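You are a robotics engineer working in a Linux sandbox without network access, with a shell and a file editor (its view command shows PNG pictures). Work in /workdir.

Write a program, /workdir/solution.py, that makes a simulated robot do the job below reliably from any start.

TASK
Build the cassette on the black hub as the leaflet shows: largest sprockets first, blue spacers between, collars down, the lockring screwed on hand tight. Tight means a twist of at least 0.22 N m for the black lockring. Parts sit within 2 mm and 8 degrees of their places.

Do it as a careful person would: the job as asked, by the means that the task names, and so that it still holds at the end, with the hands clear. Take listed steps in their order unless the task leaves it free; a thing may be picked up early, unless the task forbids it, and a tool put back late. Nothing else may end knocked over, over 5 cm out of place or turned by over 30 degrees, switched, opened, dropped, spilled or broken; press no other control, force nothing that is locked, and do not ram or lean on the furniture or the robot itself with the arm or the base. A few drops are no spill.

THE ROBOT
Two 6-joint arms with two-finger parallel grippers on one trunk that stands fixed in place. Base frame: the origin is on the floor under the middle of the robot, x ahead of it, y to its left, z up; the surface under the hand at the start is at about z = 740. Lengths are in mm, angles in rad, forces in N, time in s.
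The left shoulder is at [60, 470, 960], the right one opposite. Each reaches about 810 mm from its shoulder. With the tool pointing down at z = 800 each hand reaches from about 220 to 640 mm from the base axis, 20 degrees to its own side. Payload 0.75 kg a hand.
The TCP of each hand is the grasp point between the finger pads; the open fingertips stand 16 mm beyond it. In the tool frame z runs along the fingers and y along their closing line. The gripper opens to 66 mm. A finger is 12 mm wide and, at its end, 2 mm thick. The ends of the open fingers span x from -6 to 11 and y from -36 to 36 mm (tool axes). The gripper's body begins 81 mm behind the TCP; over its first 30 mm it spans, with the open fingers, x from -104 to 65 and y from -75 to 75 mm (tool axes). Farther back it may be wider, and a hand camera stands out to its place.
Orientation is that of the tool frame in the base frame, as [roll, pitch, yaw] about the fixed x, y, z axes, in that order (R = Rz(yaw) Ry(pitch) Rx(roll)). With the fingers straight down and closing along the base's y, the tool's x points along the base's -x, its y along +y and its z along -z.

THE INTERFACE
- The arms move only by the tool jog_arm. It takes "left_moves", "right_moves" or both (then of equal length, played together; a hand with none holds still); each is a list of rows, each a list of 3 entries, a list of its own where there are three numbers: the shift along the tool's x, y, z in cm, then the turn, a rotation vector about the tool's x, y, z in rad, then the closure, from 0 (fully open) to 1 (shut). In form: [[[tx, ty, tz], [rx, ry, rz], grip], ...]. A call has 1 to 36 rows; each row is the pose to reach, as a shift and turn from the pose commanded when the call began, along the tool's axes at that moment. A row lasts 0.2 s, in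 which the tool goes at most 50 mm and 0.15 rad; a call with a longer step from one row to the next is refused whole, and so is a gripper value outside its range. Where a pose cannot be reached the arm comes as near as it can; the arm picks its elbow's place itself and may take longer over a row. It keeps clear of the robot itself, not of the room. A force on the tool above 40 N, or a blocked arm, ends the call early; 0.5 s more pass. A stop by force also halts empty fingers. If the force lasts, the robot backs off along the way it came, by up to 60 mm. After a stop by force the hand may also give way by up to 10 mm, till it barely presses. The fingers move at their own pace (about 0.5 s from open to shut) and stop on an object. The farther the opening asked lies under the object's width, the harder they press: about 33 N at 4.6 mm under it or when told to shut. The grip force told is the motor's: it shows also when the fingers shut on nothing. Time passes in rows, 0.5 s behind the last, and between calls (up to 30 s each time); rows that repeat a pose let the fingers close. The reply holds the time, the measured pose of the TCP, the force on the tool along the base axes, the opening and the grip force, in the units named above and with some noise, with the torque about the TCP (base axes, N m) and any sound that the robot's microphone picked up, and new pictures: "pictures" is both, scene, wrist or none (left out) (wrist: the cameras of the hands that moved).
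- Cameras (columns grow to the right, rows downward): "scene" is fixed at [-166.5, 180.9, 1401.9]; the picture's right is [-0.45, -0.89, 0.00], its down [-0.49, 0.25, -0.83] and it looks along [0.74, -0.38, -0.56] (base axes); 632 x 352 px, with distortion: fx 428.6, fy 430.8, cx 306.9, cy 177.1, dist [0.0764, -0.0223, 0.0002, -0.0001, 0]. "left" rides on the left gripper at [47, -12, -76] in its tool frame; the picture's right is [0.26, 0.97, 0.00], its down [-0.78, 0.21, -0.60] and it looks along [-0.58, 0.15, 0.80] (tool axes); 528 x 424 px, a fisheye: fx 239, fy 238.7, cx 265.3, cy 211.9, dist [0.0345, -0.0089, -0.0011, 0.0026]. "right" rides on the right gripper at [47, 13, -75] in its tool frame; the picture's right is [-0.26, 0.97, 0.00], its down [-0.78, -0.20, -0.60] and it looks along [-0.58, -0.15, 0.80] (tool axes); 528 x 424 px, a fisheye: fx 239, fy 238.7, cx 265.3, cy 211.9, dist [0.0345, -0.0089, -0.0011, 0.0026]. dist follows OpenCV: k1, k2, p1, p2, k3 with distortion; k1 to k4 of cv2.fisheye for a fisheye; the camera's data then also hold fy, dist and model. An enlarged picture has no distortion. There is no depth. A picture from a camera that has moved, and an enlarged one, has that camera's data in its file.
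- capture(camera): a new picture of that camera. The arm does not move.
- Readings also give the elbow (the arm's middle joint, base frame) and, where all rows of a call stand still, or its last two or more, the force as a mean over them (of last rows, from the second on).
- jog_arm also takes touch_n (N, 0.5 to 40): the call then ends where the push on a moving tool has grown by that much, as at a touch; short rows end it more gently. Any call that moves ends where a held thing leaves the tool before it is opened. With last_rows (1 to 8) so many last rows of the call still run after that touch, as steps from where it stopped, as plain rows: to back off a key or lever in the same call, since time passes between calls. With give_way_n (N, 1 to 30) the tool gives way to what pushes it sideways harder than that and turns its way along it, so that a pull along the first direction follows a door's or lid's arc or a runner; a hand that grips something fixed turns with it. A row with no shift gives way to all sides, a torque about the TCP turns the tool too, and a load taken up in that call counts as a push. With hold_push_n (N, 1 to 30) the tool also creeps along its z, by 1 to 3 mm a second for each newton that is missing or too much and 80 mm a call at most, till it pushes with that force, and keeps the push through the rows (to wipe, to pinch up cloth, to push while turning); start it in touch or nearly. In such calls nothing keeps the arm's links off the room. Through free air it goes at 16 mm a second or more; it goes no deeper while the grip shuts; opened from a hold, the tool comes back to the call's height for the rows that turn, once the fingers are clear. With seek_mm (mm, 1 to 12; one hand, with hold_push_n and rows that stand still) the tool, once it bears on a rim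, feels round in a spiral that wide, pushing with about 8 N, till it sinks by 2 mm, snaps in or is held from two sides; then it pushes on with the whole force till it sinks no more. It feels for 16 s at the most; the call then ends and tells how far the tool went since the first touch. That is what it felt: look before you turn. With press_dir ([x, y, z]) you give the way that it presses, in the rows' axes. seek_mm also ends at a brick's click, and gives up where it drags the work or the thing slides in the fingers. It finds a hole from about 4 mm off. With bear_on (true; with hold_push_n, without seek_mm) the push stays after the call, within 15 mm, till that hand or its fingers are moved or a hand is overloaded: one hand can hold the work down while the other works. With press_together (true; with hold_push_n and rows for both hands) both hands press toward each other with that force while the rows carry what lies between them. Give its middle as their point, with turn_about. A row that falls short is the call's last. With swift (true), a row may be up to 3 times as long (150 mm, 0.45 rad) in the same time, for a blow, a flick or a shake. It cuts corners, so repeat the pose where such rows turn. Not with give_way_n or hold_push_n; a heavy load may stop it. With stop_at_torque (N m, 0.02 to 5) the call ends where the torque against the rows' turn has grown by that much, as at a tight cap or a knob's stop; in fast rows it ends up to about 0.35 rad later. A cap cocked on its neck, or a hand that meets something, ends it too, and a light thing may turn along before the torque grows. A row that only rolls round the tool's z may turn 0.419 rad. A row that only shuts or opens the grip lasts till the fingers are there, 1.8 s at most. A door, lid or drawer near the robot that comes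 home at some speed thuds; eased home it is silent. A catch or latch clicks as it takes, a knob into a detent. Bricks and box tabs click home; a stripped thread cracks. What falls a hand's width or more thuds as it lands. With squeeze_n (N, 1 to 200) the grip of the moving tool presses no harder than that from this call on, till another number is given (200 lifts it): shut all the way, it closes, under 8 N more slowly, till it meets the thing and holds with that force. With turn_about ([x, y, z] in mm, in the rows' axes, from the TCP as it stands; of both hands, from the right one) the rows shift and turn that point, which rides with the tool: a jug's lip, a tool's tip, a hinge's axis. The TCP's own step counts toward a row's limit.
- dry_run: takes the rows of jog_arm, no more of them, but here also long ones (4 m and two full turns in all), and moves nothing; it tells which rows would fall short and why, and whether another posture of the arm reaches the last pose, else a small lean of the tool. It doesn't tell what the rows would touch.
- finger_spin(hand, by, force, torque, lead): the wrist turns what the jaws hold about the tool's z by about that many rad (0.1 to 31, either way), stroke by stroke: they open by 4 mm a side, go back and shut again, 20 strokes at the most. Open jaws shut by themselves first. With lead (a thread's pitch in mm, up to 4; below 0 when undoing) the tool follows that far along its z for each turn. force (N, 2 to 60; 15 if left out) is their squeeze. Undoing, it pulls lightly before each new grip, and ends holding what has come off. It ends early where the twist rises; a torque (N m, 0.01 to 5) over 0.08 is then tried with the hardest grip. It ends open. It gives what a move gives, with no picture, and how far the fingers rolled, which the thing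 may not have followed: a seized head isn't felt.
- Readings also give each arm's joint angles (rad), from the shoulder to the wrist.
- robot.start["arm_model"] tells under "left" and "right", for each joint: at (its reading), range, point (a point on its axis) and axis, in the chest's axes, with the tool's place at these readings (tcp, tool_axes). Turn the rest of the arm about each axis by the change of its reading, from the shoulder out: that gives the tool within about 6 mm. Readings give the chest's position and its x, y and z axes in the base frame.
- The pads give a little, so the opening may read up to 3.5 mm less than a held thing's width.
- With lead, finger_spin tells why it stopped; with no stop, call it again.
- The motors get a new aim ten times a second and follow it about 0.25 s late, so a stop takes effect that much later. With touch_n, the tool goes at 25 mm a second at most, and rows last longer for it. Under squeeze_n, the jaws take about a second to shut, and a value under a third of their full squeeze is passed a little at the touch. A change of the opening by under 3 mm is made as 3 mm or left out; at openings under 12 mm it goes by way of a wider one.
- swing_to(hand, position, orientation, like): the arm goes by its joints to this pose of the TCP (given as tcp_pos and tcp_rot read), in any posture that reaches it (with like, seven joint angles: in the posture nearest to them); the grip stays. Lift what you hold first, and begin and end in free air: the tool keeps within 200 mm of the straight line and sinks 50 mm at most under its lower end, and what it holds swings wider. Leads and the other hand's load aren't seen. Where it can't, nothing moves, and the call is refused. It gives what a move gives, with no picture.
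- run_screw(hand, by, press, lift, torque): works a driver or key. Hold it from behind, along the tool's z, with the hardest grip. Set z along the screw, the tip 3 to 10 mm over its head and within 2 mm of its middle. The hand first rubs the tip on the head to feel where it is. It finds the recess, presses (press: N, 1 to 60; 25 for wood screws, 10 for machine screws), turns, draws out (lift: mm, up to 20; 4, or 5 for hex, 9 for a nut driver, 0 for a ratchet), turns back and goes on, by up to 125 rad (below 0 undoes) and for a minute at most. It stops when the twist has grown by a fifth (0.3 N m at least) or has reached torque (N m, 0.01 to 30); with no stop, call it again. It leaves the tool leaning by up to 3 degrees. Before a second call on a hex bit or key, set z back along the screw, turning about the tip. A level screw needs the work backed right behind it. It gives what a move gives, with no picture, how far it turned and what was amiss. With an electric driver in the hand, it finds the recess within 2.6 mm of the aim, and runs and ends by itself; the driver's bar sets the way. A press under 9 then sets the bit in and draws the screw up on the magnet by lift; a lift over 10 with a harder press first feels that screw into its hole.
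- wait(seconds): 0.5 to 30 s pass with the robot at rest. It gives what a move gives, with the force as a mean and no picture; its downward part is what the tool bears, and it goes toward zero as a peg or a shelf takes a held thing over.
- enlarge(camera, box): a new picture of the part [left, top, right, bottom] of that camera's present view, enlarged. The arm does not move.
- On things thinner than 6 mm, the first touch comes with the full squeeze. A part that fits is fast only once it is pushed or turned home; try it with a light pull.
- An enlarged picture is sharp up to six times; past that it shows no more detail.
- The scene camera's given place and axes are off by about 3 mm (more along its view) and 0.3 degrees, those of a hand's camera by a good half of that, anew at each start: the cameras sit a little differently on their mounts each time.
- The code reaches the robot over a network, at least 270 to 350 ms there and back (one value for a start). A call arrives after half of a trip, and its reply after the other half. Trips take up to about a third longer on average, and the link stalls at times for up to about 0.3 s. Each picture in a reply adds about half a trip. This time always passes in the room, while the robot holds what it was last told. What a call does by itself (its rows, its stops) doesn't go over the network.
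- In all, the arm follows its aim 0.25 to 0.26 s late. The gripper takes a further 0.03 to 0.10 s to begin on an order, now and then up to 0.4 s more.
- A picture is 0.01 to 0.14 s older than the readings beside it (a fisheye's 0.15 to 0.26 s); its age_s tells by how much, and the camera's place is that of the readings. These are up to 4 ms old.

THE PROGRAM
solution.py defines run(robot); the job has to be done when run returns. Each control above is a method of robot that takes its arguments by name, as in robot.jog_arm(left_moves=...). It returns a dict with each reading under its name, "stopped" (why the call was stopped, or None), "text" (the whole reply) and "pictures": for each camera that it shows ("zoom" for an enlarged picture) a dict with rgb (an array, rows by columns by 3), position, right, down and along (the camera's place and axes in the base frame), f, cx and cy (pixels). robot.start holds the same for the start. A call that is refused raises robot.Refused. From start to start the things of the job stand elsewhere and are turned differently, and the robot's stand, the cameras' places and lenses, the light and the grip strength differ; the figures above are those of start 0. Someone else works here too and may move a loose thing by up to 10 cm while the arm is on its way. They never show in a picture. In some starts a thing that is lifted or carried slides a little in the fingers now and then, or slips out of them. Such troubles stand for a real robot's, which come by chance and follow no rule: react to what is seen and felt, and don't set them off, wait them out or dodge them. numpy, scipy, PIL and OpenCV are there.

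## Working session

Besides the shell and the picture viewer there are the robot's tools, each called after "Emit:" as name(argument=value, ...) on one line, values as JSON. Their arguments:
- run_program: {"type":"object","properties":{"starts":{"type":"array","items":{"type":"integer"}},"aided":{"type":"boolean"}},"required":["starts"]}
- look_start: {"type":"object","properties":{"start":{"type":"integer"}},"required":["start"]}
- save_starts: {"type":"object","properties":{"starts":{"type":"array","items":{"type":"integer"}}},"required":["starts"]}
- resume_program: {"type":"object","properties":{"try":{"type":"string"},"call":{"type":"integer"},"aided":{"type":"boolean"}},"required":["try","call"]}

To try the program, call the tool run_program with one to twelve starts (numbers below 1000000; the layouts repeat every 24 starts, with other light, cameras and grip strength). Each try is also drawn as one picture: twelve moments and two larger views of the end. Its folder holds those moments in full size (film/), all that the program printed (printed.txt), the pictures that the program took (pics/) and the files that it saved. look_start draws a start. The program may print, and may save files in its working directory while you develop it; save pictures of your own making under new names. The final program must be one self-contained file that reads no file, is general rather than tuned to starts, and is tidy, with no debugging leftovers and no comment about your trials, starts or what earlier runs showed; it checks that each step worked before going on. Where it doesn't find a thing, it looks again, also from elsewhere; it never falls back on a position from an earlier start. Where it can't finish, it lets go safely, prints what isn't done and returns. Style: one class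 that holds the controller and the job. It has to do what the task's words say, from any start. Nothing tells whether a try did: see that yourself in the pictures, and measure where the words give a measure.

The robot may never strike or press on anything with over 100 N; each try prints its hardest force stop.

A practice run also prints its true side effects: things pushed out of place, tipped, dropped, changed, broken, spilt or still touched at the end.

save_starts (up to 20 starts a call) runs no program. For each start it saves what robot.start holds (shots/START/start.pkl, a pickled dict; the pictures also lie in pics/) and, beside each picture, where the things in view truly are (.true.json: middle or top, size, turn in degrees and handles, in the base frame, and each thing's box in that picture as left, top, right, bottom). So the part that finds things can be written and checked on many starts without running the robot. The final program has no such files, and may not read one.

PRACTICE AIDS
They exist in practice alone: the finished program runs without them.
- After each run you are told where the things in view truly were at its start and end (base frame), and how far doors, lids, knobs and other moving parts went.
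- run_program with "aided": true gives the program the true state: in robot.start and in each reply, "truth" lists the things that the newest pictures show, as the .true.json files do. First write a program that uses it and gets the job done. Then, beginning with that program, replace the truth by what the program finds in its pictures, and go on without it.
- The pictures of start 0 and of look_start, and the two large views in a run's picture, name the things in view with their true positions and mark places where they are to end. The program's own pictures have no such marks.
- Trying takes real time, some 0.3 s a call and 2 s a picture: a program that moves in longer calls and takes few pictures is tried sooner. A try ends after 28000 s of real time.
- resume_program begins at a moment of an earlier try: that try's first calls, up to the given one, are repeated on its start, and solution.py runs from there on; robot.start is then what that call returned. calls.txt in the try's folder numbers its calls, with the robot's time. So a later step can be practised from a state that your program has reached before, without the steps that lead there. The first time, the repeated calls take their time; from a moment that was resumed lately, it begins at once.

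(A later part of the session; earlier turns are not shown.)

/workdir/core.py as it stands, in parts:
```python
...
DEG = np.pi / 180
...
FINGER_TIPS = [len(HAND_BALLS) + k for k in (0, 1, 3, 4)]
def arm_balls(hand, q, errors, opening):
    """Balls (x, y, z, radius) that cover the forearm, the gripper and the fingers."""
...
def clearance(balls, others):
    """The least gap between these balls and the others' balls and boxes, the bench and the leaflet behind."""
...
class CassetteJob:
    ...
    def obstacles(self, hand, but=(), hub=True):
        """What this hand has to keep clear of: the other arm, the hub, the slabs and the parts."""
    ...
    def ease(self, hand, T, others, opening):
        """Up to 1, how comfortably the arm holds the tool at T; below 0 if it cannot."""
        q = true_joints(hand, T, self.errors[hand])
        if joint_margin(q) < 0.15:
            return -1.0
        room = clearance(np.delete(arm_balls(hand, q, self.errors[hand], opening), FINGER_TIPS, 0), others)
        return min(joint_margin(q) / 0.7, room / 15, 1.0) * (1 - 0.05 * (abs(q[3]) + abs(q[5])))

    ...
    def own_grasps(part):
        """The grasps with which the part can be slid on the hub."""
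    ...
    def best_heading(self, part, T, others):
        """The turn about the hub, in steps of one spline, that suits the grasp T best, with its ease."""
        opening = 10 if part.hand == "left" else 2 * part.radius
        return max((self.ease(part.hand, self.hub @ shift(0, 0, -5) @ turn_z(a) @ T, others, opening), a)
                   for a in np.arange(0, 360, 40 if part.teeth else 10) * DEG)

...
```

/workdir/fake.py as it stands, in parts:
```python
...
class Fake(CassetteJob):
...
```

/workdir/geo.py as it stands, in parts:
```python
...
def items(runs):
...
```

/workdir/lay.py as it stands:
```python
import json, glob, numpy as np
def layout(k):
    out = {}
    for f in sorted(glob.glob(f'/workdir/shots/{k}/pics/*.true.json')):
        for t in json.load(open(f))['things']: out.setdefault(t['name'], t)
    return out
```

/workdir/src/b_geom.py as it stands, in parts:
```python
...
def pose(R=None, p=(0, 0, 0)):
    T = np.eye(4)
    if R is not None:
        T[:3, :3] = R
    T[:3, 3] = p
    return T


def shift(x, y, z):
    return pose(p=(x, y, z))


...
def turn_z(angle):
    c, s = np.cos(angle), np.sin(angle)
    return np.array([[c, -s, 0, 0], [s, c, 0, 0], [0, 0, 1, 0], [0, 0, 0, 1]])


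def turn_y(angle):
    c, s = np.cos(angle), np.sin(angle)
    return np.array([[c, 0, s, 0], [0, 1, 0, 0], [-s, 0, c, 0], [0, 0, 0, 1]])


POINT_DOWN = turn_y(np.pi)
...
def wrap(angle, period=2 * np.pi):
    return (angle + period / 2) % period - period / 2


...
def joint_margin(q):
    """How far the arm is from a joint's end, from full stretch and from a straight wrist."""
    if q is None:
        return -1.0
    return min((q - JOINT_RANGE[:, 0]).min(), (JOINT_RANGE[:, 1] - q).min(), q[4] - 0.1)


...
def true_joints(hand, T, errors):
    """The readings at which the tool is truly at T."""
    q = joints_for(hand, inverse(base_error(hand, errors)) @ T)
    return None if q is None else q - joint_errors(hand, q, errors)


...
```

```bash
cd /workdir && python3 - <<'E'
from lay import layout
for k in (2,10,16):
    L=layout(k)
    for n,v in L.items(): print(k,n,v.get('centre') or v.get('top'),v.get('yaw'))
E
cat > x1.py <<'E'
from fake import *
for k in (13,14,15):
    j=Fake(k); p=j.parts[4]
    for q in j.parts[:4]: q.state='fitted'; q.pose=j.hub@shift(0,0,q.bottom+q.height/2)
    others=j.obstacles('left',but=[p.name]); at=j.obstacles('left',but=[p.name],hub=False)
    print(k,p.pose[:3,3])
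    for i,g in enumerate(j.own_grasps(p)):
        T=p.pose@g.T
        if T[2,2]>-0.3: continue
        q=true_joints('left',T,j.errors['left'])
        if q is None: continue
        room=clearance(np.delete(arm_balls('left',q,j.errors['left'],g.spread),FINGER_TIPS,0),others)
        print('  ',i,T[:3,2],round(joint_margin(q),2),round(room,1),round(j.best_heading(p,g.T,at)[0],2),q/DEG)
E
python3 x1.py | head -90
```

```text
2 sprocket cluster [437.0, 36.0, 812.0] 103.0
2 blue spacer [495.0, -282.0, 763.0] -86.0
2 twenty-one-tooth sprocket [418.0, 115.0, 794.0] 13.0
2 nineteen-tooth sprocket [444.0, -2.0, 790.0] 13.0
2 seventeen-tooth sprocket [410.0, 154.0, 786.0] 13.0
2 fifteen-tooth sprocket [428.0, 77.0, 782.0] -77.0
2 thirteen-tooth sprocket [579.0, -276.0, 764.0] -86.0
2 eleven-tooth sprocket [501.0, -366.0, 764.0] -86.0
2 black lockring [590.0, -446.0, 757.0] -86.0
2 sprocket holder [428.0, 76.0, 759.0] -77.0
10 sprocket cluster [509.0, 31.0, 812.0] 124.0
10 blue spacer [348.0, -185.0, 763.0] -80.0
10 twenty-one-tooth sprocket [483.0, 108.0, 794.0] 17.0
10 nineteen-tooth sprocket [518.0, -7.0, 790.0] 17.0
10 seventeen-tooth sprocket [472.0, 147.0, 786.0] 17.0
10 fifteen-tooth sprocket [495.0, 70.0, 782.0] 14.0
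10 thirteen-tooth sprocket [430.0, -171.0, 764.0] -80.0
10 eleven-tooth sprocket [362.0, -269.0, 764.0] -80.0
10 black lockring [459.0, -339.0, 757.0] -80.0
10 tall red riser [460.0, 690.0, 750.0] -90.0
10 black freehub body [500.0, 615.0, 760.0] -90.0
10 white arm cup [465.0, 777.0, 750.0] -90.0
10 new ratchet ring [470.0, 550.0, 744.0] -90.0
10 short silver riser [580.0, 690.0, 745.0] -90.0
16 sprocket cluster [420.0, 59.0, 812.0] 82.0
16 blue spacer [570.0, -240.0, 763.0] -114.0
16 twenty-one-tooth sprocket [430.0, 139.0, 794.0] -8.0
16 nineteen-tooth sprocket [413.0, 20.0, 790.0] -8.0
16 seventeen-tooth sprocket [436.0, 179.0, 786.0] -8.0
16 fifteen-tooth sprocket [426.0, 100.0, 782.0] -98.0
16 thirteen-tooth sprocket [646.0, -274.0, 764.0] -114.0
16 eleven-tooth sprocket [535.0, -317.0, 764.0] -114.0
16 black lockring [577.0, -429.0, 757.0] -114.0
16 sprocket holder [426.0, 99.0, 759.0] -98.0
13 [486.    21.72 789.48]
   10 [ 0.37  0.21 -0.91] -0.01 9.3 0.34 [ 55.94  70.47  17.86 -24.94  89.22  85.89]
   11 [ 0.37  0.21 -0.91] -0.01 9.3 0.33 [ 55.94  70.47  17.86 -24.94  89.22 -94.11]
   12 [ 0.43  0.25 -0.87] 0.01 5.4 0.24 [ 57.72  69.35  21.98 -30.01  87.16  89.01]
   13 [ 0.43  0.25 -0.87] 0.01 5.4 0.23 [ 57.72  69.35  21.98 -30.01  87.16 -90.99]
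   14 [ 0.5   0.29 -0.82] 0.01 0.8 -1.0 [ 59.41  69.48  23.89 -35.08  86.39  91.82]
   15 [ 0.5   0.29 -0.82] 0.01 0.8 -1.0 [ 59.41  69.48  23.89 -35.08  86.39 -88.18]
   16 [ 0.56  0.32 -0.77] -0.01 -0.9 -1.0 [ 61.01  70.39  24.52 -40.09  86.4   94.34]
   17 [ 0.56  0.32 -0.77] -0.01 -0.9 -1.0 [ 61.01  70.39  24.52 -40.09  86.4  -85.66]
   18 [ 0.61  0.35 -0.71] -0.04 -2.3 0.2 [ 62.49  71.99  24.04 -45.02  87.05  96.47]
   19 [ 0.61  0.35 -0.71] -0.04 -2.3 0.19 [ 62.49  71.99  24.04 -45.02  87.05 -83.53]
   20 [ 0.66  0.38 -0.64] -0.08 -1.0 0.33 [ 63.84  74.31  22.34 -49.88  88.25  98.03]
   21 [ 0.66  0.38 -0.64] -0.08 -1.0 0.35 [ 63.84  74.31  22.34 -49.88  88.25 -81.97]
   22 [ 0.71  0.41 -0.57] -0.14 3.6 0.31 [ 65.06  77.72  18.66 -54.68  90.1   98.63]
   23 [ 0.71  0.41 -0.57] -0.14 3.6 0.33 [ 65.06  77.72  18.66 -54.68  90.1  -81.37]
14 [467.89  28.47 789.48]
   0 [ 0. -0. -1.] 0.01 28.4 -1.0 [47.27 69.43 15.63  0.   94.3  82.27]
   1 [ 0. -0. -1.] 0.01 28.4 -1.0 [ 47.27  69.43  15.63   0.    94.3  -97.73]
   2 [ 0.07  0.05 -1.  ] 0.07 25.8 0.2 [49.27 66.15 22.38 -4.98 90.33 84.22]
   3 [ 0.07  0.05 -1.  ] 0.07 25.8 0.19 [ 49.27  66.15  22.38  -4.98  90.33 -95.78]
   4 [ 0.14  0.1  -0.98] 0.09 23.0 0.33 [51.26 64.75 25.7  -9.98 88.28 86.51]
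   5 [ 0.14  0.1  -0.98] 0.09 23.0 0.35 [ 51.26  64.75  25.7   -9.98  88.28 -93.49]
   6 [ 0.21  0.15 -0.97] 0.1 20.7 0.31 [ 53.24  64.17  27.72 -15.01  87.11  88.95]
   7 [ 0.21  0.15 -0.97] 0.1 20.7 0.33 [ 53.24  64.17  27.72 -15.01  87.11 -91.05]
   8 [ 0.28  0.2  -0.94] 0.1 16.7 0.33 [ 55.17  64.21  28.85 -20.04  86.58  91.43]
   9 [ 0.28  0.2  -0.94] 0.1 16.7 0.31 [ 55.17  64.21  28.85 -20.04  86.58 -88.57]
   10 [ 0.35  0.24 -0.91] 0.09 14.2 0.34 [ 57.05  64.79  29.25 -25.03  86.63  93.83]
   11 [ 0.35  0.24 -0.91] 0.09 14.2 0.33 [ 57.05  64.79  29.25 -25.03  86.63 -86.17]
   12 [ 0.41  0.29 -0.87] 0.07 10.2 0.24 [ 58.84  65.87  28.96 -29.97  87.19  96.05]
   13 [ 0.41  0.29 -0.87] 0.07 10.2 0.23 [ 58.84  65.87  28.96 -29.97  87.19 -83.95]
   14 [ 0.47  0.33 -0.82] 0.04 7.5 -1.0 [ 60.54  67.46  27.95 -34.83  88.22  97.99]
   15 [ 0.47  0.33 -0.82] 0.04 7.5 -1.0 [ 60.54  67.46  27.95 -34.83  88.22 -82.01]
   16 [ 0.53  0.37 -0.77] 0.0 7.3 -1.0 [ 62.13  69.62  26.08 -39.63  89.71  99.52]
   17 [ 0.53  0.37 -0.77] 0.0 7.3 -1.0 [ 62.13  69.62  26.08 -39.63  89.71 -80.48]
   18 [ 0.58  0.41 -0.71] -0.05 6.5 0.2 [ 63.6   72.5   23.01 -44.38  91.69 100.41]
   19 [ 0.58  0.41 -0.71] -0.05 6.5 0.19 [ 63.6   72.5   23.01 -44.38  91.69 -79.59]
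   20 [ 0.63  0.44 -0.64] -0.12 8.4 0.33 [ 64.93  76.84  17.23 -49.2   94.54 100.  ]
   21 [ 0.63  0.44 -0.64] -0.12 8.4 0.35 [ 64.93  76.84  17.23 -49.2   94.54 -80.  ]
15 [523.67  -3.69 789.48]
```

```bash
cd /workdir && ls src_old && grep -n "def " src_old/*job*.py src_old/e_*.py | head -80; cat pl.py | head -60
```

```text
a_head.py
b_geom.py
c_cam.py
d_bench.py
e_parts.py
e_shape.py
f_fit.py
m_job.py
n_job.py
z_dev.py
src_old/m_job.py:18:    def __init__(self, robot):
src_old/m_job.py:35:    def note(self, reply):
src_old/m_job.py:41:    def tool(self, hand):
src_old/m_job.py:44:    def joints(self, hand, T):
src_old/m_job.py:47:    def lag_scale(self, hand, q, extra=1.0):
src_old/m_job.py:52:    def play(self, hand, aims, **options):
src_old/m_job.py:67:    def take_step(self, hand):
src_old/m_job.py:75:    def leading_aim(self, hand, q, speed):
src_old/m_job.py:80:    def follow(self, hand, path, rest=True):
src_old/m_job.py:89:    def creep(self, hand, goal):
src_old/m_job.py:99:    def settle(self, hand, goal, point, sideways, heights, lift=0.0, tries=12):
src_old/m_job.py:111:    def rest(self, hand):
src_old/m_job.py:114:    def resting_aim(self, hand, q):
src_old/m_job.py:117:    def pause(self, seconds):
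src_old/m_job.py:121:    def spaced(hand, aims):
src_old/m_job.py:130:    def swing(self, hand, q, pace=1.0):
src_old/m_job.py:140:    def glide(self, hand, goal, step=5.0, **options):
src_old/m_job.py:148:    def grip(self, hand, width, **options):
src_old/m_job.py:154:    def obstacles(self, hand, but=None):
src_old/m_job.py:165:    def body(self, hand, q):
src_old/m_job.py:172:    def route(self, hand, goal):
src_old/m_job.py:177:        def shortfall(stops, limit):
src_old/m_job.py:188:        def clear_of(q, up, back):
src_old/m_job.py:207:    def travel(self, hand, goal):
src_old/m_job.py:213:    def park_joints(self, hand):
src_old/m_job.py:218:    def camera(self, hand):
src_old/m_job.py:222:    def look(self, hand):
src_old/m_job.py:228:    def placed(self, view):
src_old/m_job.py:234:    def zoom(self, hand, point, radius):
src_old/m_job.py:247:    def camera_joints(self, hand, point, sight, distance, above, step):
src_old/m_job.py:256:    def survey(self):
src_old/n_job.py:2:    def aim_camera(self, hand, point, sights, distance):
src_old/n_job.py:15:    def slant_sights(self, hand, point, lean):
src_old/n_job.py:19:    def find_hub(self):
src_old/n_job.py:31:    def see_hub(self, view):
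src_old/n_job.py:37:    def see_part(self, view, part, guess, reach, twist=4, tilt=0.01):
src_old/n_job.py:46:    def grasps(self, part):
src_old/n_job.py:55:    def ease(self, hand, T, others, opening):
src_old/n_job.py:64:    def best_heading(self, part, grasp, others):
src_old/n_job.py:71:    def best_grasp(self, part):
src_old/n_job.py:82:    def open_width(part):
src_old/n_job.py:85:    def pick(self, part):
src_old/n_job.py:113:    def over_hub(self, part, gap):
src_old/n_job.py:117:    def measure_held(self, part, reach):
src_old/n_job.py:134:    def offset(self, part):
src_old/n_job.py:138:    def bring(self, part):
src_old/n_job.py:149:    def line_up(self, part):
src_old/n_job.py:158:    def press(self, part, depth, shifts):
src_old/n_job.py:171:    def enter(self, part):
src_old/n_job.py:183:    def lower(self, part, gap, step):
src_old/n_job.py:189:    def let_go(self, part):
src_old/n_job.py:200:    def check_seat(self, part):
src_old/e_parts.py:5:def tip_radius(teeth):
src_old/e_parts.py:9:def standing(name, teeth, height, slot, phase, grip):
src_old/e_parts.py:16:def lying(name, kind, teeth, radius, height, peg, level):
src_old/e_parts.py:21:def cassette_parts():
src_old/e_parts.py:49:def arm_balls(hand, q, errors, opening):
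src_old/e_parts.py:60:def part_balls(part, T):
src_old/e_parts.py:65:def clearance(balls, others):
src_old/e_shape.py:10:def edge_points(a, b, face, other, spacing):
src_old/e_shape.py:19:def wall(radii, angles, levels, spacing=2.0, hollow=False):
src_old/e_shape.py:25:def loop(corners, levels, spacing, hollow):
src_old/e_shape.py:31:def circle(radius, levels, hollow=False, count=60):
src_old/e_shape.py:35:def repeated(outline, count):
src_old/e_shape.py:39:def teeth_outline(teeth, levels):
src_old/e_shape.py:46:def bore_outline(levels):
src_old/e_shape.py:52:def window_outline(inner, outer, spoke, levels):
src_old/e_shape.py:57:def hole_outline(centre, radius, levels):
src_old/e_shape.py:61:def sprocket_outlines(teeth, side=1):
src_old/e_shape.py:83:def spacer_outline():
src_old/e_shape.py:89:def lockring_outline():
src_old/e_shape.py:94:def part_outline(part, side=1):
src_old/e_shape.py:100:def hub_outlines():
src_old/e_shape.py:114:def finger_corners(T, opening):
src_old/e_shape.py:121:def mask_fingers(view, fingers):
import numpy as np, cv2
def plot(series,size=(320,420),title=''):
    H,W=size; im=np.full((H,W,3),255,'u1'); X=np.concatenate([np.asarray(s[0],float) for s in series]); Y=np.concatenate([np.asarray(s[1],float) for s in series])
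    x0,x1,y0,y1=X.min(),X.max()+1e-9,Y.min(),Y.max()+1e-9; cols=[(200,0,0),(0,0,220),(0,140,0),(0,140,200),(150,0,150),(0,0,0)]
    f=lambda x,y:(int(45+(x-x0)/(x1-x0)*(W-55)),int(H-20-(y-y0)/(y1-y0)*(H-40)))
    for t in np.linspace(y0,y1,5): cv2.line(im,f(x0,t),f(x1,t),(220,)*3); cv2.putText(im,f'{t:.2f}',(0,f(x0,t)[1]),0,0.38,(0,0,0))
    for t in np.linspace(x0,x1,5): cv2.line(im,f(t,y0),f(t,y1),(220,)*3); cv2.putText(im,f'{t:.1f}',(f(t,y0)[0]-15,H-5),0,0.38,(0,0,0))
    for k,s in enumerate(series):
        P=[f(x,y) for x,y in zip(*s[:2])]
        if len(s)<3:
            for a,b in zip(P,P[1:]): cv2.line(im,a,b,cols[k%6],1,cv2.LINE_AA)
        for a in P: cv2.circle(im,a,2,cols[k%6],-1)
    cv2.putText(im,title,(50,12),0,0.45,(0,0,0)); return im
```

```bash
cd /workdir && cat >> lay.py <<'E'
def places(k):
    """(x, y, heading) of the board and the holder."""
    L = layout(k); out = {}
    a, b = (np.array(L[n]['centre'][:2]) for n in ('seventeen-tooth sprocket', 'nineteen-tooth sprocket'))
    out['holder'] = np.r_[(a + b) / 2, np.arctan2(*(b - a)[::-1])]
    if 'peg board' in L: out['board'] = np.r_[L['peg board']['centre'][:2], np.radians(L['peg board']['yaw'])]
    else:
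        pegs = {'thirteen-tooth sprocket': (-85, 42), 'eleven-tooth sprocket': (0, -42), 'black lockring': (85, 42)}
        n = next(n for n in pegs if n in L); h = np.radians(L[n]['yaw']); c, s = np.cos(h), np.sin(h)
        out['board'] = np.r_[np.array(L[n]['centre'][:2]) - np.array([[c, -s], [s, c]]) @ pegs[n], h]
    return out
E
sed -i 's/^from lay import layout/from lay import layout, places/; s/s.put_slab(n,np.array(\[\*L\[t\]\[.centre.\]\[:2\],L\[t\]\[.yaw.\]\*DEG\]))/s.put_slab(n,places(k)[n])/' fake.py && cat > x1.py <<'E'
from fake import *
import sys
for k in range(24):
    try: j=Fake(k)
    except Exception as e: print(k,repr(e)); continue
    out=[]
    for p in j.parts:
        res=[]
        for hand in (('left','right') if p.slab=='holder' else ('right',)):
            others=j.obstacles(hand,but=[p.name]); best=-1
            for g in j.own_grasps(p):
                T=p.pose@g.T
                if T[2,2]>-0.3: continue
                best=max(best,min(j.ease(hand,U,others,g.spread) for U in (T,T@shift(0,0,-g.back))))
            res.append('%.2f'%best)
        out.append('/'.join(res)); p.state='gone'
    print(k,np.round(j.places['holder'][:2]),round(j.places['holder'][2]/DEG),np.round(j.places['board'][:2]),round(j.places['board'][2]/DEG),' '.join(out))
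E
python3 x1.py
```

```text
0 [416.  56.] -75 [ 457. -287.] -98 0.50/0.67 0.81 0.80/0.36 0.81 0.23/0.70 0.87 0.91/-1.00 0.61/0.46 0.78 0.88 0.84
1 [459.  54.] -118 [ 465. -334.] -86 0.79/-1.00 0.86 0.83/-1.00 0.80 0.69/0.36 0.88 0.80/-1.00 0.73/-1.00 0.79 0.88 0.81
2 [427.  76.] -78 [ 543. -364.] -86 0.59/0.56 0.80 0.86/0.19 0.62 0.36/0.62 0.83 0.93/-1.00 0.68/0.34 0.64 0.84 0.73
3 [516.  84.] -85 [ 511. -341.] -61 0.51/0.27 0.87 0.73/-1.00 0.72 0.29/0.37 0.81 0.80/-1.00 0.57/-1.00 0.79 0.87 0.71
4 [409. -10.] -126 [ 431. -285.] -111 0.74/0.62 0.82 0.76/-1.00 0.84 0.62/0.76 0.84 0.78/-1.00 0.71/0.33 0.78 0.88 0.88
5 [424.  68.] -121 [ 614. -294.] -70 0.90/-1.00 0.59 0.91/-1.00 -1.00 0.76/0.39 0.58 0.90/-1.00 0.82/-1.00 -1.00 0.71 -1.00
6 [408.   4.] -109 [ 540. -293.] -74 0.69/0.62 0.79 0.80/-1.00 0.51 0.51/0.74 0.80 0.83/-1.00 0.69/0.35 0.59 0.81 0.63
7 [502.  91.] -103 [ 513. -356.] -86 0.72/-1.00 0.82 0.80/-1.00 0.72 0.58/-1.00 0.87 0.82/-1.00 0.70/-1.00 0.75 0.86 0.77
8 [480.  90.] -84 [ 494. -324.] -92 0.60/0.34 0.82 0.82/-1.00 0.78 0.39/0.43 0.88 0.87/-1.00 0.66/-1.00 0.74 0.87 0.79
9 [460.  86.] -69 [ 392. -188.] -76 0.46/0.53 0.82 0.77/0.23 0.79 -1.00/0.56 0.88 0.88/-1.00 0.58/0.33 0.78 0.89 0.83
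10 [495.  70.] -73 [ 403. -262.] -80 0.33/0.49 0.87 0.66/-1.00 0.84 -1.00/0.53 0.85 0.78/-1.00 0.46/0.28 0.81 0.88 0.86
11 [482.  86.] -82 [ 494. -312.] -106 0.56/0.38 0.76 0.79/-1.00 0.78 0.34/0.46 0.88 0.87/-1.00 0.62/-1.00 0.68 0.85 0.81
12 [430. 122.] -100 [ 445. -298.] -103 0.92/-1.00 0.82 0.96/-1.00 0.81 0.78/0.22 0.86 0.97/-1.00 0.90/-1.00 0.79 0.88 0.86
13 [444.  90.] -60 [ 527. -317.] -75 0.42/0.59 0.82 0.78/0.36 0.59 -1.00/0.58 0.83 0.91/0.22 0.58/0.42 0.69 0.85 0.70
14 [420.  94.] -55 [ 489. -333.] -64 0.49/0.62 0.88 0.84/0.44 0.77 -1.00/0.58 0.84 0.93/0.31 0.64/0.47 0.79 0.88 0.76
15 [493.  70.] -69 [ 397. -309.] -55 0.25/0.52 0.85 0.64/0.24 0.87 -1.00/0.50 0.87 0.76/-1.00 0.42/0.33 0.88 0.85 0.84
16 [424. 100.] -98 [ 573. -335.] -114 0.86/-1.00 0.62 0.94/-1.00 0.46 0.70/0.39 0.84 0.96/-1.00 0.84/-1.00 -1.00 0.79 0.77
17 [450.  83.] -103 [ 428. -237.] -54 0.81/-1.00 0.88 0.87/-1.00 0.81 0.65/0.37 0.88 0.90/-1.00 0.78/-1.00 0.80 0.88 0.77
18 [517.  94.] -82 [ 395. -224.] -76 0.50/0.26 0.85 0.73/-1.00 0.83 0.27/0.35 0.87 0.82/-1.00 0.56/-1.00 0.79 0.88 0.83
19 [450.  30.] -124 [ 390. -296.] -117 0.77/-1.00 0.78 0.78/-1.00 0.87 0.68/0.49 0.73 0.79/-1.00 0.71/-1.00 0.83 0.87 0.85
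20 [450. 120.] -74 [ 557. -325.] -94 0.67/0.38 0.75 0.91/-1.00 0.53 0.45/0.45 0.83 0.95/-1.00 0.74/-1.00 -0.73 0.81 0.71
21 [451.  87.] -72 [ 435. -334.] -100 0.52/0.53 0.86 0.81/0.20 0.85 0.25/0.57 0.82 0.91/-1.00 0.62/0.31 0.81 0.88 0.87
22 [434.  58.] -76 [ 536. -355.] -61 0.48/0.63 0.85 0.78/0.31 0.66 0.20/0.67 0.80 0.88/-1.00 0.59/0.42 0.79 0.84 0.62
23 [462.  93.] -80 [ 500. -361.] -127 0.60/0.41 0.78 0.84/-1.00 0.79 0.38/0.49 0.87 0.92/-1.00 0.67/-1.00 0.65 0.87 0.85
```

```bash
cd /workdir && cat > x2.py <<'E'
from fake import *
for k,idx in ((5,(1,3,5,8,10)),(16,(3,8)),(20,(3,8)),(6,(3,8))):
    j=Fake(k)
    for i in idx:
        p=j.parts[i]; others=j.obstacles('right',but=[p.name]+[q.name for q in j.parts[:i]]); row=[]
        for lean in (14,20,26,32,-20,-30):
            best=(-9,)
            for a in range(0,360,10):
                if p.kind=='spacer' and abs(wrap(a,180))>40: continue
                T=p.pose@turn_z(a*DEG)@POINT_DOWN@turn_y(-lean*DEG)@shift(-2,0,-15)
                q=true_joints('right',T,j.errors['right'])
                if q is None: continue
                room=clearance(np.delete(arm_balls('right',q,j.errors['right'],60),FINGER_TIPS,0),others)
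                best=max(best,(round(min(joint_margin(q)/0.7,room/15),2),round(joint_margin(q),2),round(room),a))
            row.append(tuple(float(x) for x in best))
        print(k,p.name,np.round(p.pose[:2,3]),row)
E
python3 x2.py
```

```text
5 first spacer [ 545. -229.] [(0.64, 0.45, 22.0, 140.0), (0.68, 0.47, 23.0, 140.0), (0.7, 0.49, 24.0, 140.0), (0.72, 0.5, 20.0, 140.0), (0.68, 0.48, 24.0, 320.0), (0.71, 0.5, 18.0, 320.0)]
5 second spacer [ 653. -280.] [(-1.56, 0.07, -23.0, 140.0), (-1.07, 0.14, -16.0, 140.0), (-0.67, 0.18, -10.0, 140.0), (-0.35, 0.21, -5.0, 140.0), (-1.37, 0.07, -21.0, 330.0), (-1.12, 0.2, -17.0, 320.0)]
5 third spacer [ 603. -388.] [(0.62, 0.43, 17.0, 40.0), (0.67, 0.47, 16.0, 40.0), (0.7, 0.49, 13.0, 40.0), (0.69, 0.49, 11.0, 40.0), (0.67, 0.47, 14.0, 220.0), (0.66, 0.46, 10.0, 210.0)]
5 13-tooth sprocket [ 624. -200.] [(-1.75, 0.18, -26.0, 100.0), (-0.98, 0.27, -15.0, 90.0), (-0.01, 0.3, 0.0, 70.0), (0.48, 0.34, 7.0, 70.0), (-0.4, 0.27, -6.0, 260.0), (0.47, 0.33, 8.0, 250.0)]
5 lockring [ 682. -360.] [(-0.09, 0.12, -1.0, 100.0), (0.25, 0.21, 4.0, 100.0), (0.39, 0.27, 7.0, 100.0), (0.45, 0.32, 9.0, 100.0), (0.32, 0.23, 6.0, 280.0), (0.44, 0.31, 10.0, 280.0)]
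16 second spacer [ 611. -352.] [(0.5, 0.35, 10.0, 180.0), (0.58, 0.41, 12.0, 170.0), (0.66, 0.46, 19.0, 160.0), (0.64, 0.45, 18.0, 160.0), (0.66, 0.46, 17.0, 330.0), (0.67, 0.47, 17.0, 340.0)]
16 13-tooth sprocket [ 646. -274.] [(-1.58, 0.13, -24.0, 180.0), (-1.23, 0.23, -18.0, 170.0), (-0.59, 0.28, -9.0, 170.0), (-0.11, 0.38, -2.0, 150.0), (-1.15, 0.2, -17.0, 0.0), (-0.57, 0.38, -9.0, 300.0)]
20 second spacer [ 599. -328.] [(0.57, 0.4, 13.0, 150.0), (0.66, 0.46, 18.0, 140.0), (0.7, 0.49, 21.0, 140.0), (0.67, 0.47, 17.0, 150.0), (0.67, 0.47, 21.0, 320.0), (0.67, 0.47, 16.0, 330.0)]
20 13-tooth sprocket [ 605. -243.] [(-0.73, 0.34, -11.0, 120.0), (0.13, 0.4, 2.0, 110.0), (0.61, 0.43, 17.0, 100.0), (0.59, 0.41, 22.0, 90.0), (0.54, 0.38, 11.0, 270.0), (0.62, 0.43, 23.0, 270.0)]
6 second spacer [ 580. -282.] [(0.55, 0.39, 10.0, 40.0), (0.58, 0.41, 14.0, 40.0), (0.6, 0.42, 17.0, 40.0), (0.61, 0.43, 17.0, 40.0), (0.59, 0.41, 16.0, 220.0), (0.61, 0.43, 16.0, 220.0)]
6 13-tooth sprocket [ 557. -200.] [(0.6, 0.42, 12.0, 110.0), (0.67, 0.47, 18.0, 110.0), (0.68, 0.47, 22.0, 130.0), (0.67, 0.47, 17.0, 140.0), (0.65, 0.45, 22.0, 310.0), (0.66, 0.46, 17.0, 320.0)]
```

Emit:
run_program(starts=[0,1])

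```text
start 0: the program ran to its end; ended at 387 s after 162 calls; force stops 0; side effects: none; picture: runs/027_start0/film.png
truly, at the start (base frame, mm): sprocket cluster middle [429.0, 17.0, 812.0], turned 105.0 degrees; blue spacer middle [427.0, -197.0, 763.0], turned -98.0 degrees; twenty-one-tooth sprocket middle [405.0, 94.0, 794.0], turned 15.0 degrees; blue spacer middle [404.0, -365.0, 763.0], turned -98.0 degrees; nineteen-tooth sprocket middle [437.0, -21.0, 790.0], turned 15.0 degrees; blue spacer middle [499.0, -292.0, 763.0], turned -98.0 degrees; seventeen-tooth sprocket middle [396.0, 133.0, 786.0], turned 15.0 degrees; fifteen-tooth sprocket middle [418.0, 57.0, 782.0], turned -75.0 degrees; thirteen-tooth sprocket middle [510.0, -208.0, 764.0], turned -98.0 degrees; eleven-tooth sprocket middle [416.0, -281.0, 764.0], turned -98.0 degrees; black lockring middle [488.0, -377.0, 757.0], turned -98.0 degrees; sprocket holder middle [418.0, 56.0, 759.0], turned -75.0 degrees; peg board middle [457.0, -287.0, 752.0], turned -98.0 degrees
truly, at the end (base frame, mm): sprocket cluster middle [510.0, -105.0, 868.0], turned -90.0 degrees; blue spacer middle [510.0, -105.0, 875.0], turned -140.0 degrees; twenty-one-tooth sprocket middle [510.0, -105.0, 877.0], turned -90.0 degrees; blue spacer middle [404.0, -365.0, 763.0], turned -98.0 degrees; nineteen-tooth sprocket middle [406.0, -80.0, 746.0], turned 66.0 degrees; blue spacer middle [510.0, -105.0, 879.0], turned -110.0 degrees; seventeen-tooth sprocket middle [389.0, 141.0, 786.0], turned 16.0 degrees; fifteen-tooth sprocket middle [413.0, 66.0, 782.0], turned -58.0 degrees; thirteen-tooth sprocket middle [510.0, -208.0, 764.0], turned -98.0 degrees; eleven-tooth sprocket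 middle [416.0, -281.0, 764.0], turned -98.0 degrees; black lockring middle [488.0, -377.0, 757.0], turned -98.0 degrees; peg board middle [457.0, -287.0, 752.0], turned -98.0 degrees
Trying again: the 19-tooth sprocket left the fingers
Not done: the 19-tooth sprocket is lost

start 1: the program ran to its end; ended at 1142 s after 581 calls; force stops 0; side effects: cs t11 is still touched; picture: runs/027_start1/film.png
truly, at the start (base frame, mm): sprocket cluster middle [441.0, 16.0, 812.0], turned 62.0 degrees; blue spacer middle [418.0, -252.0, 763.0], turned -86.0 degrees; twenty-one-tooth sprocket middle [477.0, 89.0, 794.0], turned -28.0 degrees; blue spacer middle [429.0, -421.0, 763.0], turned -86.0 degrees; nineteen-tooth sprocket middle [421.0, -17.0, 790.0], turned -28.0 degrees; blue spacer middle [507.0, -331.0, 763.0], turned -86.0 degrees; seventeen-tooth sprocket middle [497.0, 124.0, 786.0], turned -28.0 degrees; fifteen-tooth sprocket middle [461.0, 53.0, 782.0], turned -118.0 degrees; thirteen-tooth sprocket middle [501.0, -246.0, 764.0], turned -86.0 degrees; eleven-tooth sprocket middle [423.0, -337.0, 764.0], turned -86.0 degrees; black lockring middle [513.0, -416.0, 757.0], turned -86.0 degrees; sprocket holder middle [460.0, 52.0, 759.0], turned -118.0 degrees; peg board middle [465.0, -334.0, 752.0], turned -86.0 degrees
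truly, at the end (base frame, mm): sprocket cluster middle [510.0, -105.0, 868.0], turned -90.0 degrees; blue spacer middle [510.0, -105.0, 875.0], turned -150.0 degrees; twenty-one-tooth sprocket middle [510.0, -105.0, 877.0], turned -90.0 degrees; blue spacer middle [510.0, -105.0, 883.0], turned -152.0 degrees; nineteen-tooth sprocket middle [510.0, -105.0, 881.0], turned -90.0 degrees; blue spacer middle [510.0, -105.0, 879.0], turned -111.0 degrees; seventeen-tooth sprocket middle [510.0, -105.0, 885.0], turned -49.0 degrees; fifteen-tooth sprocket middle [510.0, -105.0, 888.0], turned -90.0 degrees; thirteen-tooth sprocket middle [510.0, -105.0, 893.0], turned -90.0 degrees; eleven-tooth sprocket middle [297.0, -412.0, 1066.0], turned 152.0 degrees; black lockring middle [513.0, -415.0, 757.0], turned -86.0 degrees; peg board middle [465.0, -334.0, 752.0], turned -86.0 degrees; new ratchet ring middle [470.0, 550.0, 744.0], turned -90.0 degrees; black freehub body middle [500.0, 615.0, 760.0], turned -90.0 degrees
Trying again: the 11-tooth sprocket does not go onto the hub
Trying again: the 11-tooth sprocket does not go onto the hub
Trying again: the 11-tooth sprocket does not go onto the hub
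Trying again: the 11-tooth sprocket does not go onto the hub
Trying again: the 11-tooth sprocket does not go onto the hub
Not done: the 11-tooth sprocket does not go onto the hub
```

```bash
cd /workdir && cat runs/027_start0/dev.txt | cut -c1-220
```

```text
survey right [(56, 60, 35), (63, 33, 26), (43, 47, 32), (54, 5, 28), (45, 32, 44), (56, 14, 38)]
survey left [(56, 60, 36), (63, 33, 26), (43, 47, 32), (54, 5, 28), (45, 32, 44), (56, 13, 38), (55, 40, 38), (39, 46, 47), (36, 34, 4), (52, 41, 43), (54, 50, 36)]
hub [ 523.55 -104.72  897.85] [-0.39  0.98  0.85] [ 0.    0.   -0.06] 0.76
## surveyed call 36 t 100.7 real 71
  grasp [0.46 0.31]
  close [ 1.16 -1.05  0.05] [  -1.95    0.79 -119.94] 0.52
  grasp [0.42 0.31]
    settled 2 0.6 0.65
  gripped 10.2 33.3 [-0.96 -0.58 -2.15]
  heading 0.31
  held [-3.97  2.36 -0.91] [ 0.09 -1.09 -0.77] 0.52 hub [ 0.24 -0.65  0.35] 0.7
       off [-3.65  1.34 10.6 ] [-0.2  -1.27 -0.81]
## brought sprocket cluster call 52 t 146.2 real 111
    settled 0 0.61 5.31
  held [ 0.02 -0.32 -0.22] [-0.03 -0.07  0.02] 0.52 hub [ 0.17 -0.68  0.27] 0.79
       off [-0.62 -0.45  3.39] [-0.72 -0.77 -0.05]
    settled 4 0.25 2.29
  pressed [  0.4   -0.04 -10.74] [-4.7, 5.4, 1.6] 10.2
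  held [-0.1  -0.24  0.01] [ 0.1   0.01 -0.01] 0.53 hub [ 0.28 -0.62  0.06] 0.77
       off [  0.37  -0.17 -10.51] [-0.38 -0.75  0.17]
  lowered -33.5 [ -0.47  -0.01 -34.46] [-7.8, 7.3, 4.2]
  seat [ 0.24 -0.31  0.23] [-0.02 -0.09 -0.29] 0.54 hub [-0.06 -0.32 -0.54] 0.69
## done sprocket cluster call 68 t 180.6 real 145
  grasp [0.84 0.71]
  close [-0.9  -0.45  0.23] [-0.04 -0.01  0.  ] 0.68
  grasp [0.84 0.71]
    settled 6 0.41 0.46
  gripped 40.4 32.7 [-0.25  0.31 -0.43]
  heading 0.71
  held [-0.01 -1.16 -0.1 ] [-0.51 -0.24 -0.  ] 0.52 hub [ 0.01  1.25 -0.37] 0.72
       off [ 0.25  0.96 13.03] [-0.44 -0.31 -0.06]
## brought first spacer call 85 t 214.5 real 177
    settled 1 0.18 5.58
  held [0.28 0.36 0.15] [ 0.02 -0.05  0.  ] 0.57 hub [-0.13  0.98 -0.26] 0.66
       off [-0.41  0.27  4.32] [ 0.01  0.29 -0.03]
    settled 0 0.27 4.82
  pressed [ 0.27  0.22 -5.85] [-4.5, -4.3, 1.7] 40.4
  held [-0.1  -0.14 -0.38] [-0.01 -0.57  0.  ] 0.52 hub [ 0.01  0.99 -0.24] 0.72
       off [ 0.31 -0.01 -6.25] [ 0.   -1.06 -0.13]
  lowered -20.56 [ -0.05  -0.21 -17.31] [12.4, 10.3, 0.3]
  seat [ 0.77 -0.2   2.2 ] [-0.54 -1.71  0.  ] 0.37 hub [-0.21  1.   -0.39] 0.76
## done first spacer call 95 t 231.3 real 198
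  grasp [0.78 0.31]
  close [-1.93 -4.81 -8.46] [-1.88  0.64  3.09] 0.58
  grasp [0.8  0.31]
    settled 1 0.19 1.46
  gripped 1.1 33.2 [-0.14 -0.49 -0.44]
  heading 0.31
  held [ 2.75 -2.76 -0.38] [-0.95  0.34 -1.11] 0.63 hub [ 0.4 -0.7 -0.1] 0.68
       off [ 1.7  -2.96 13.2 ] [-0.84  0.52 -0.97]
## brought 21-tooth sprocket call 109 t 273.0 real 235
    settled 1 0.27 4.39
  held [-0.3  -0.02 -0.18] [-0.12 -0.15 -0.04] 0.64 hub [ 0.43 -0.67 -0.17] 0.83
       off [0.22 0.52 3.29] [ 0.18 -0.27 -0.11]
    settled 0 0.28 3.79
  pressed [-0.34 -0.21 -9.58] [-2.7, 4.1, 3.9] 1.1
  held [-0.09 -0.01 -0.36] [ 0.09 -0.3  -0.02] 0.49 hub [ 0.43 -0.62 -0.61] 0.78
       off [-0.37 -0.21 -9.51] [-0.55  0.18 -0.04]
  seat [-0.33  0.04  0.19] [ 0.03  0.18 -0.26] 0.44 hub [ 0.07 -0.41 -0.54] 0.72
## done 21-tooth sprocket call 121 t 300.5 real 259
  grasp [0.81 0.71]
  close [-1.17 -0.16  0.05] [-0.05 -0.04 -0.  ] 0.68
  grasp [0.81 0.71]
    settled 3 0.13 0.52
  gripped 40.4 32.4 [-0.16  0.19 -0.63]
  heading 0.71
  held [-0.41 -0.33  0.28] [-0.29  0.03  0.  ] 0.51 hub [-0.02  1.14 -0.33] 0.72
       off [ 0.75  0.01 12.88] [-0.45 -0.24  0.13]
## brought second spacer call 135 t 329.8 real 287
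    settled 2 0.59 5.83
  held [ 0.75 -0.54 -0.25] [-0.16 -0.21  0.  ] 0.54 hub [-0.18  1.02 -0.32] 0.66
       off [-0.05  0.17  5.55] [0.13 0.1  0.01]
    settled 1 0.15 3.83
  pressed [ 0.83 -0.4  -9.64] [-6.7, -4.8, 1.1] 40.4
    poor 0.36
  held [-1.17  0.83 -2.38] [-3.71 -7.36 -0.03] 0.49 hub [-0.05  1.28 -0.27] 0.69
       off [  0.15   0.3  -12.08] [-4.25 -8.23 -0.08]
  lowered -16.24 [ -0.54   0.46 -15.95] [11.4, 8.4, -0.6]
  seat [-0.01 -0.23  1.19] [0.07 0.25 0.  ] 0.43 hub [-0.1   0.79 -0.39] 0.73
## done second spacer call 147 t 351.2 real 315
  grasp [0.2  0.29]
  close [ 0.29 -1.96 -8.87] [-1.32  1.19 40.64] 0.42
  grasp [0.23 0.29]
    settled 4 0.48 1.65
  gripped 0.6 32.9 [ 0.31 -0.37 -0.65]
call 159 jog_arm t 379.3 STOP stopped in row 11 (left hand): the held thing left the tool; the commanded pose is now the measured one [] [419.3, -7.3, 877.9] [300.9, -419.9, 1080.2]
TROUBLE the 19-tooth sprocket left the fingers
## end call 162 t 387.1 real 339
```

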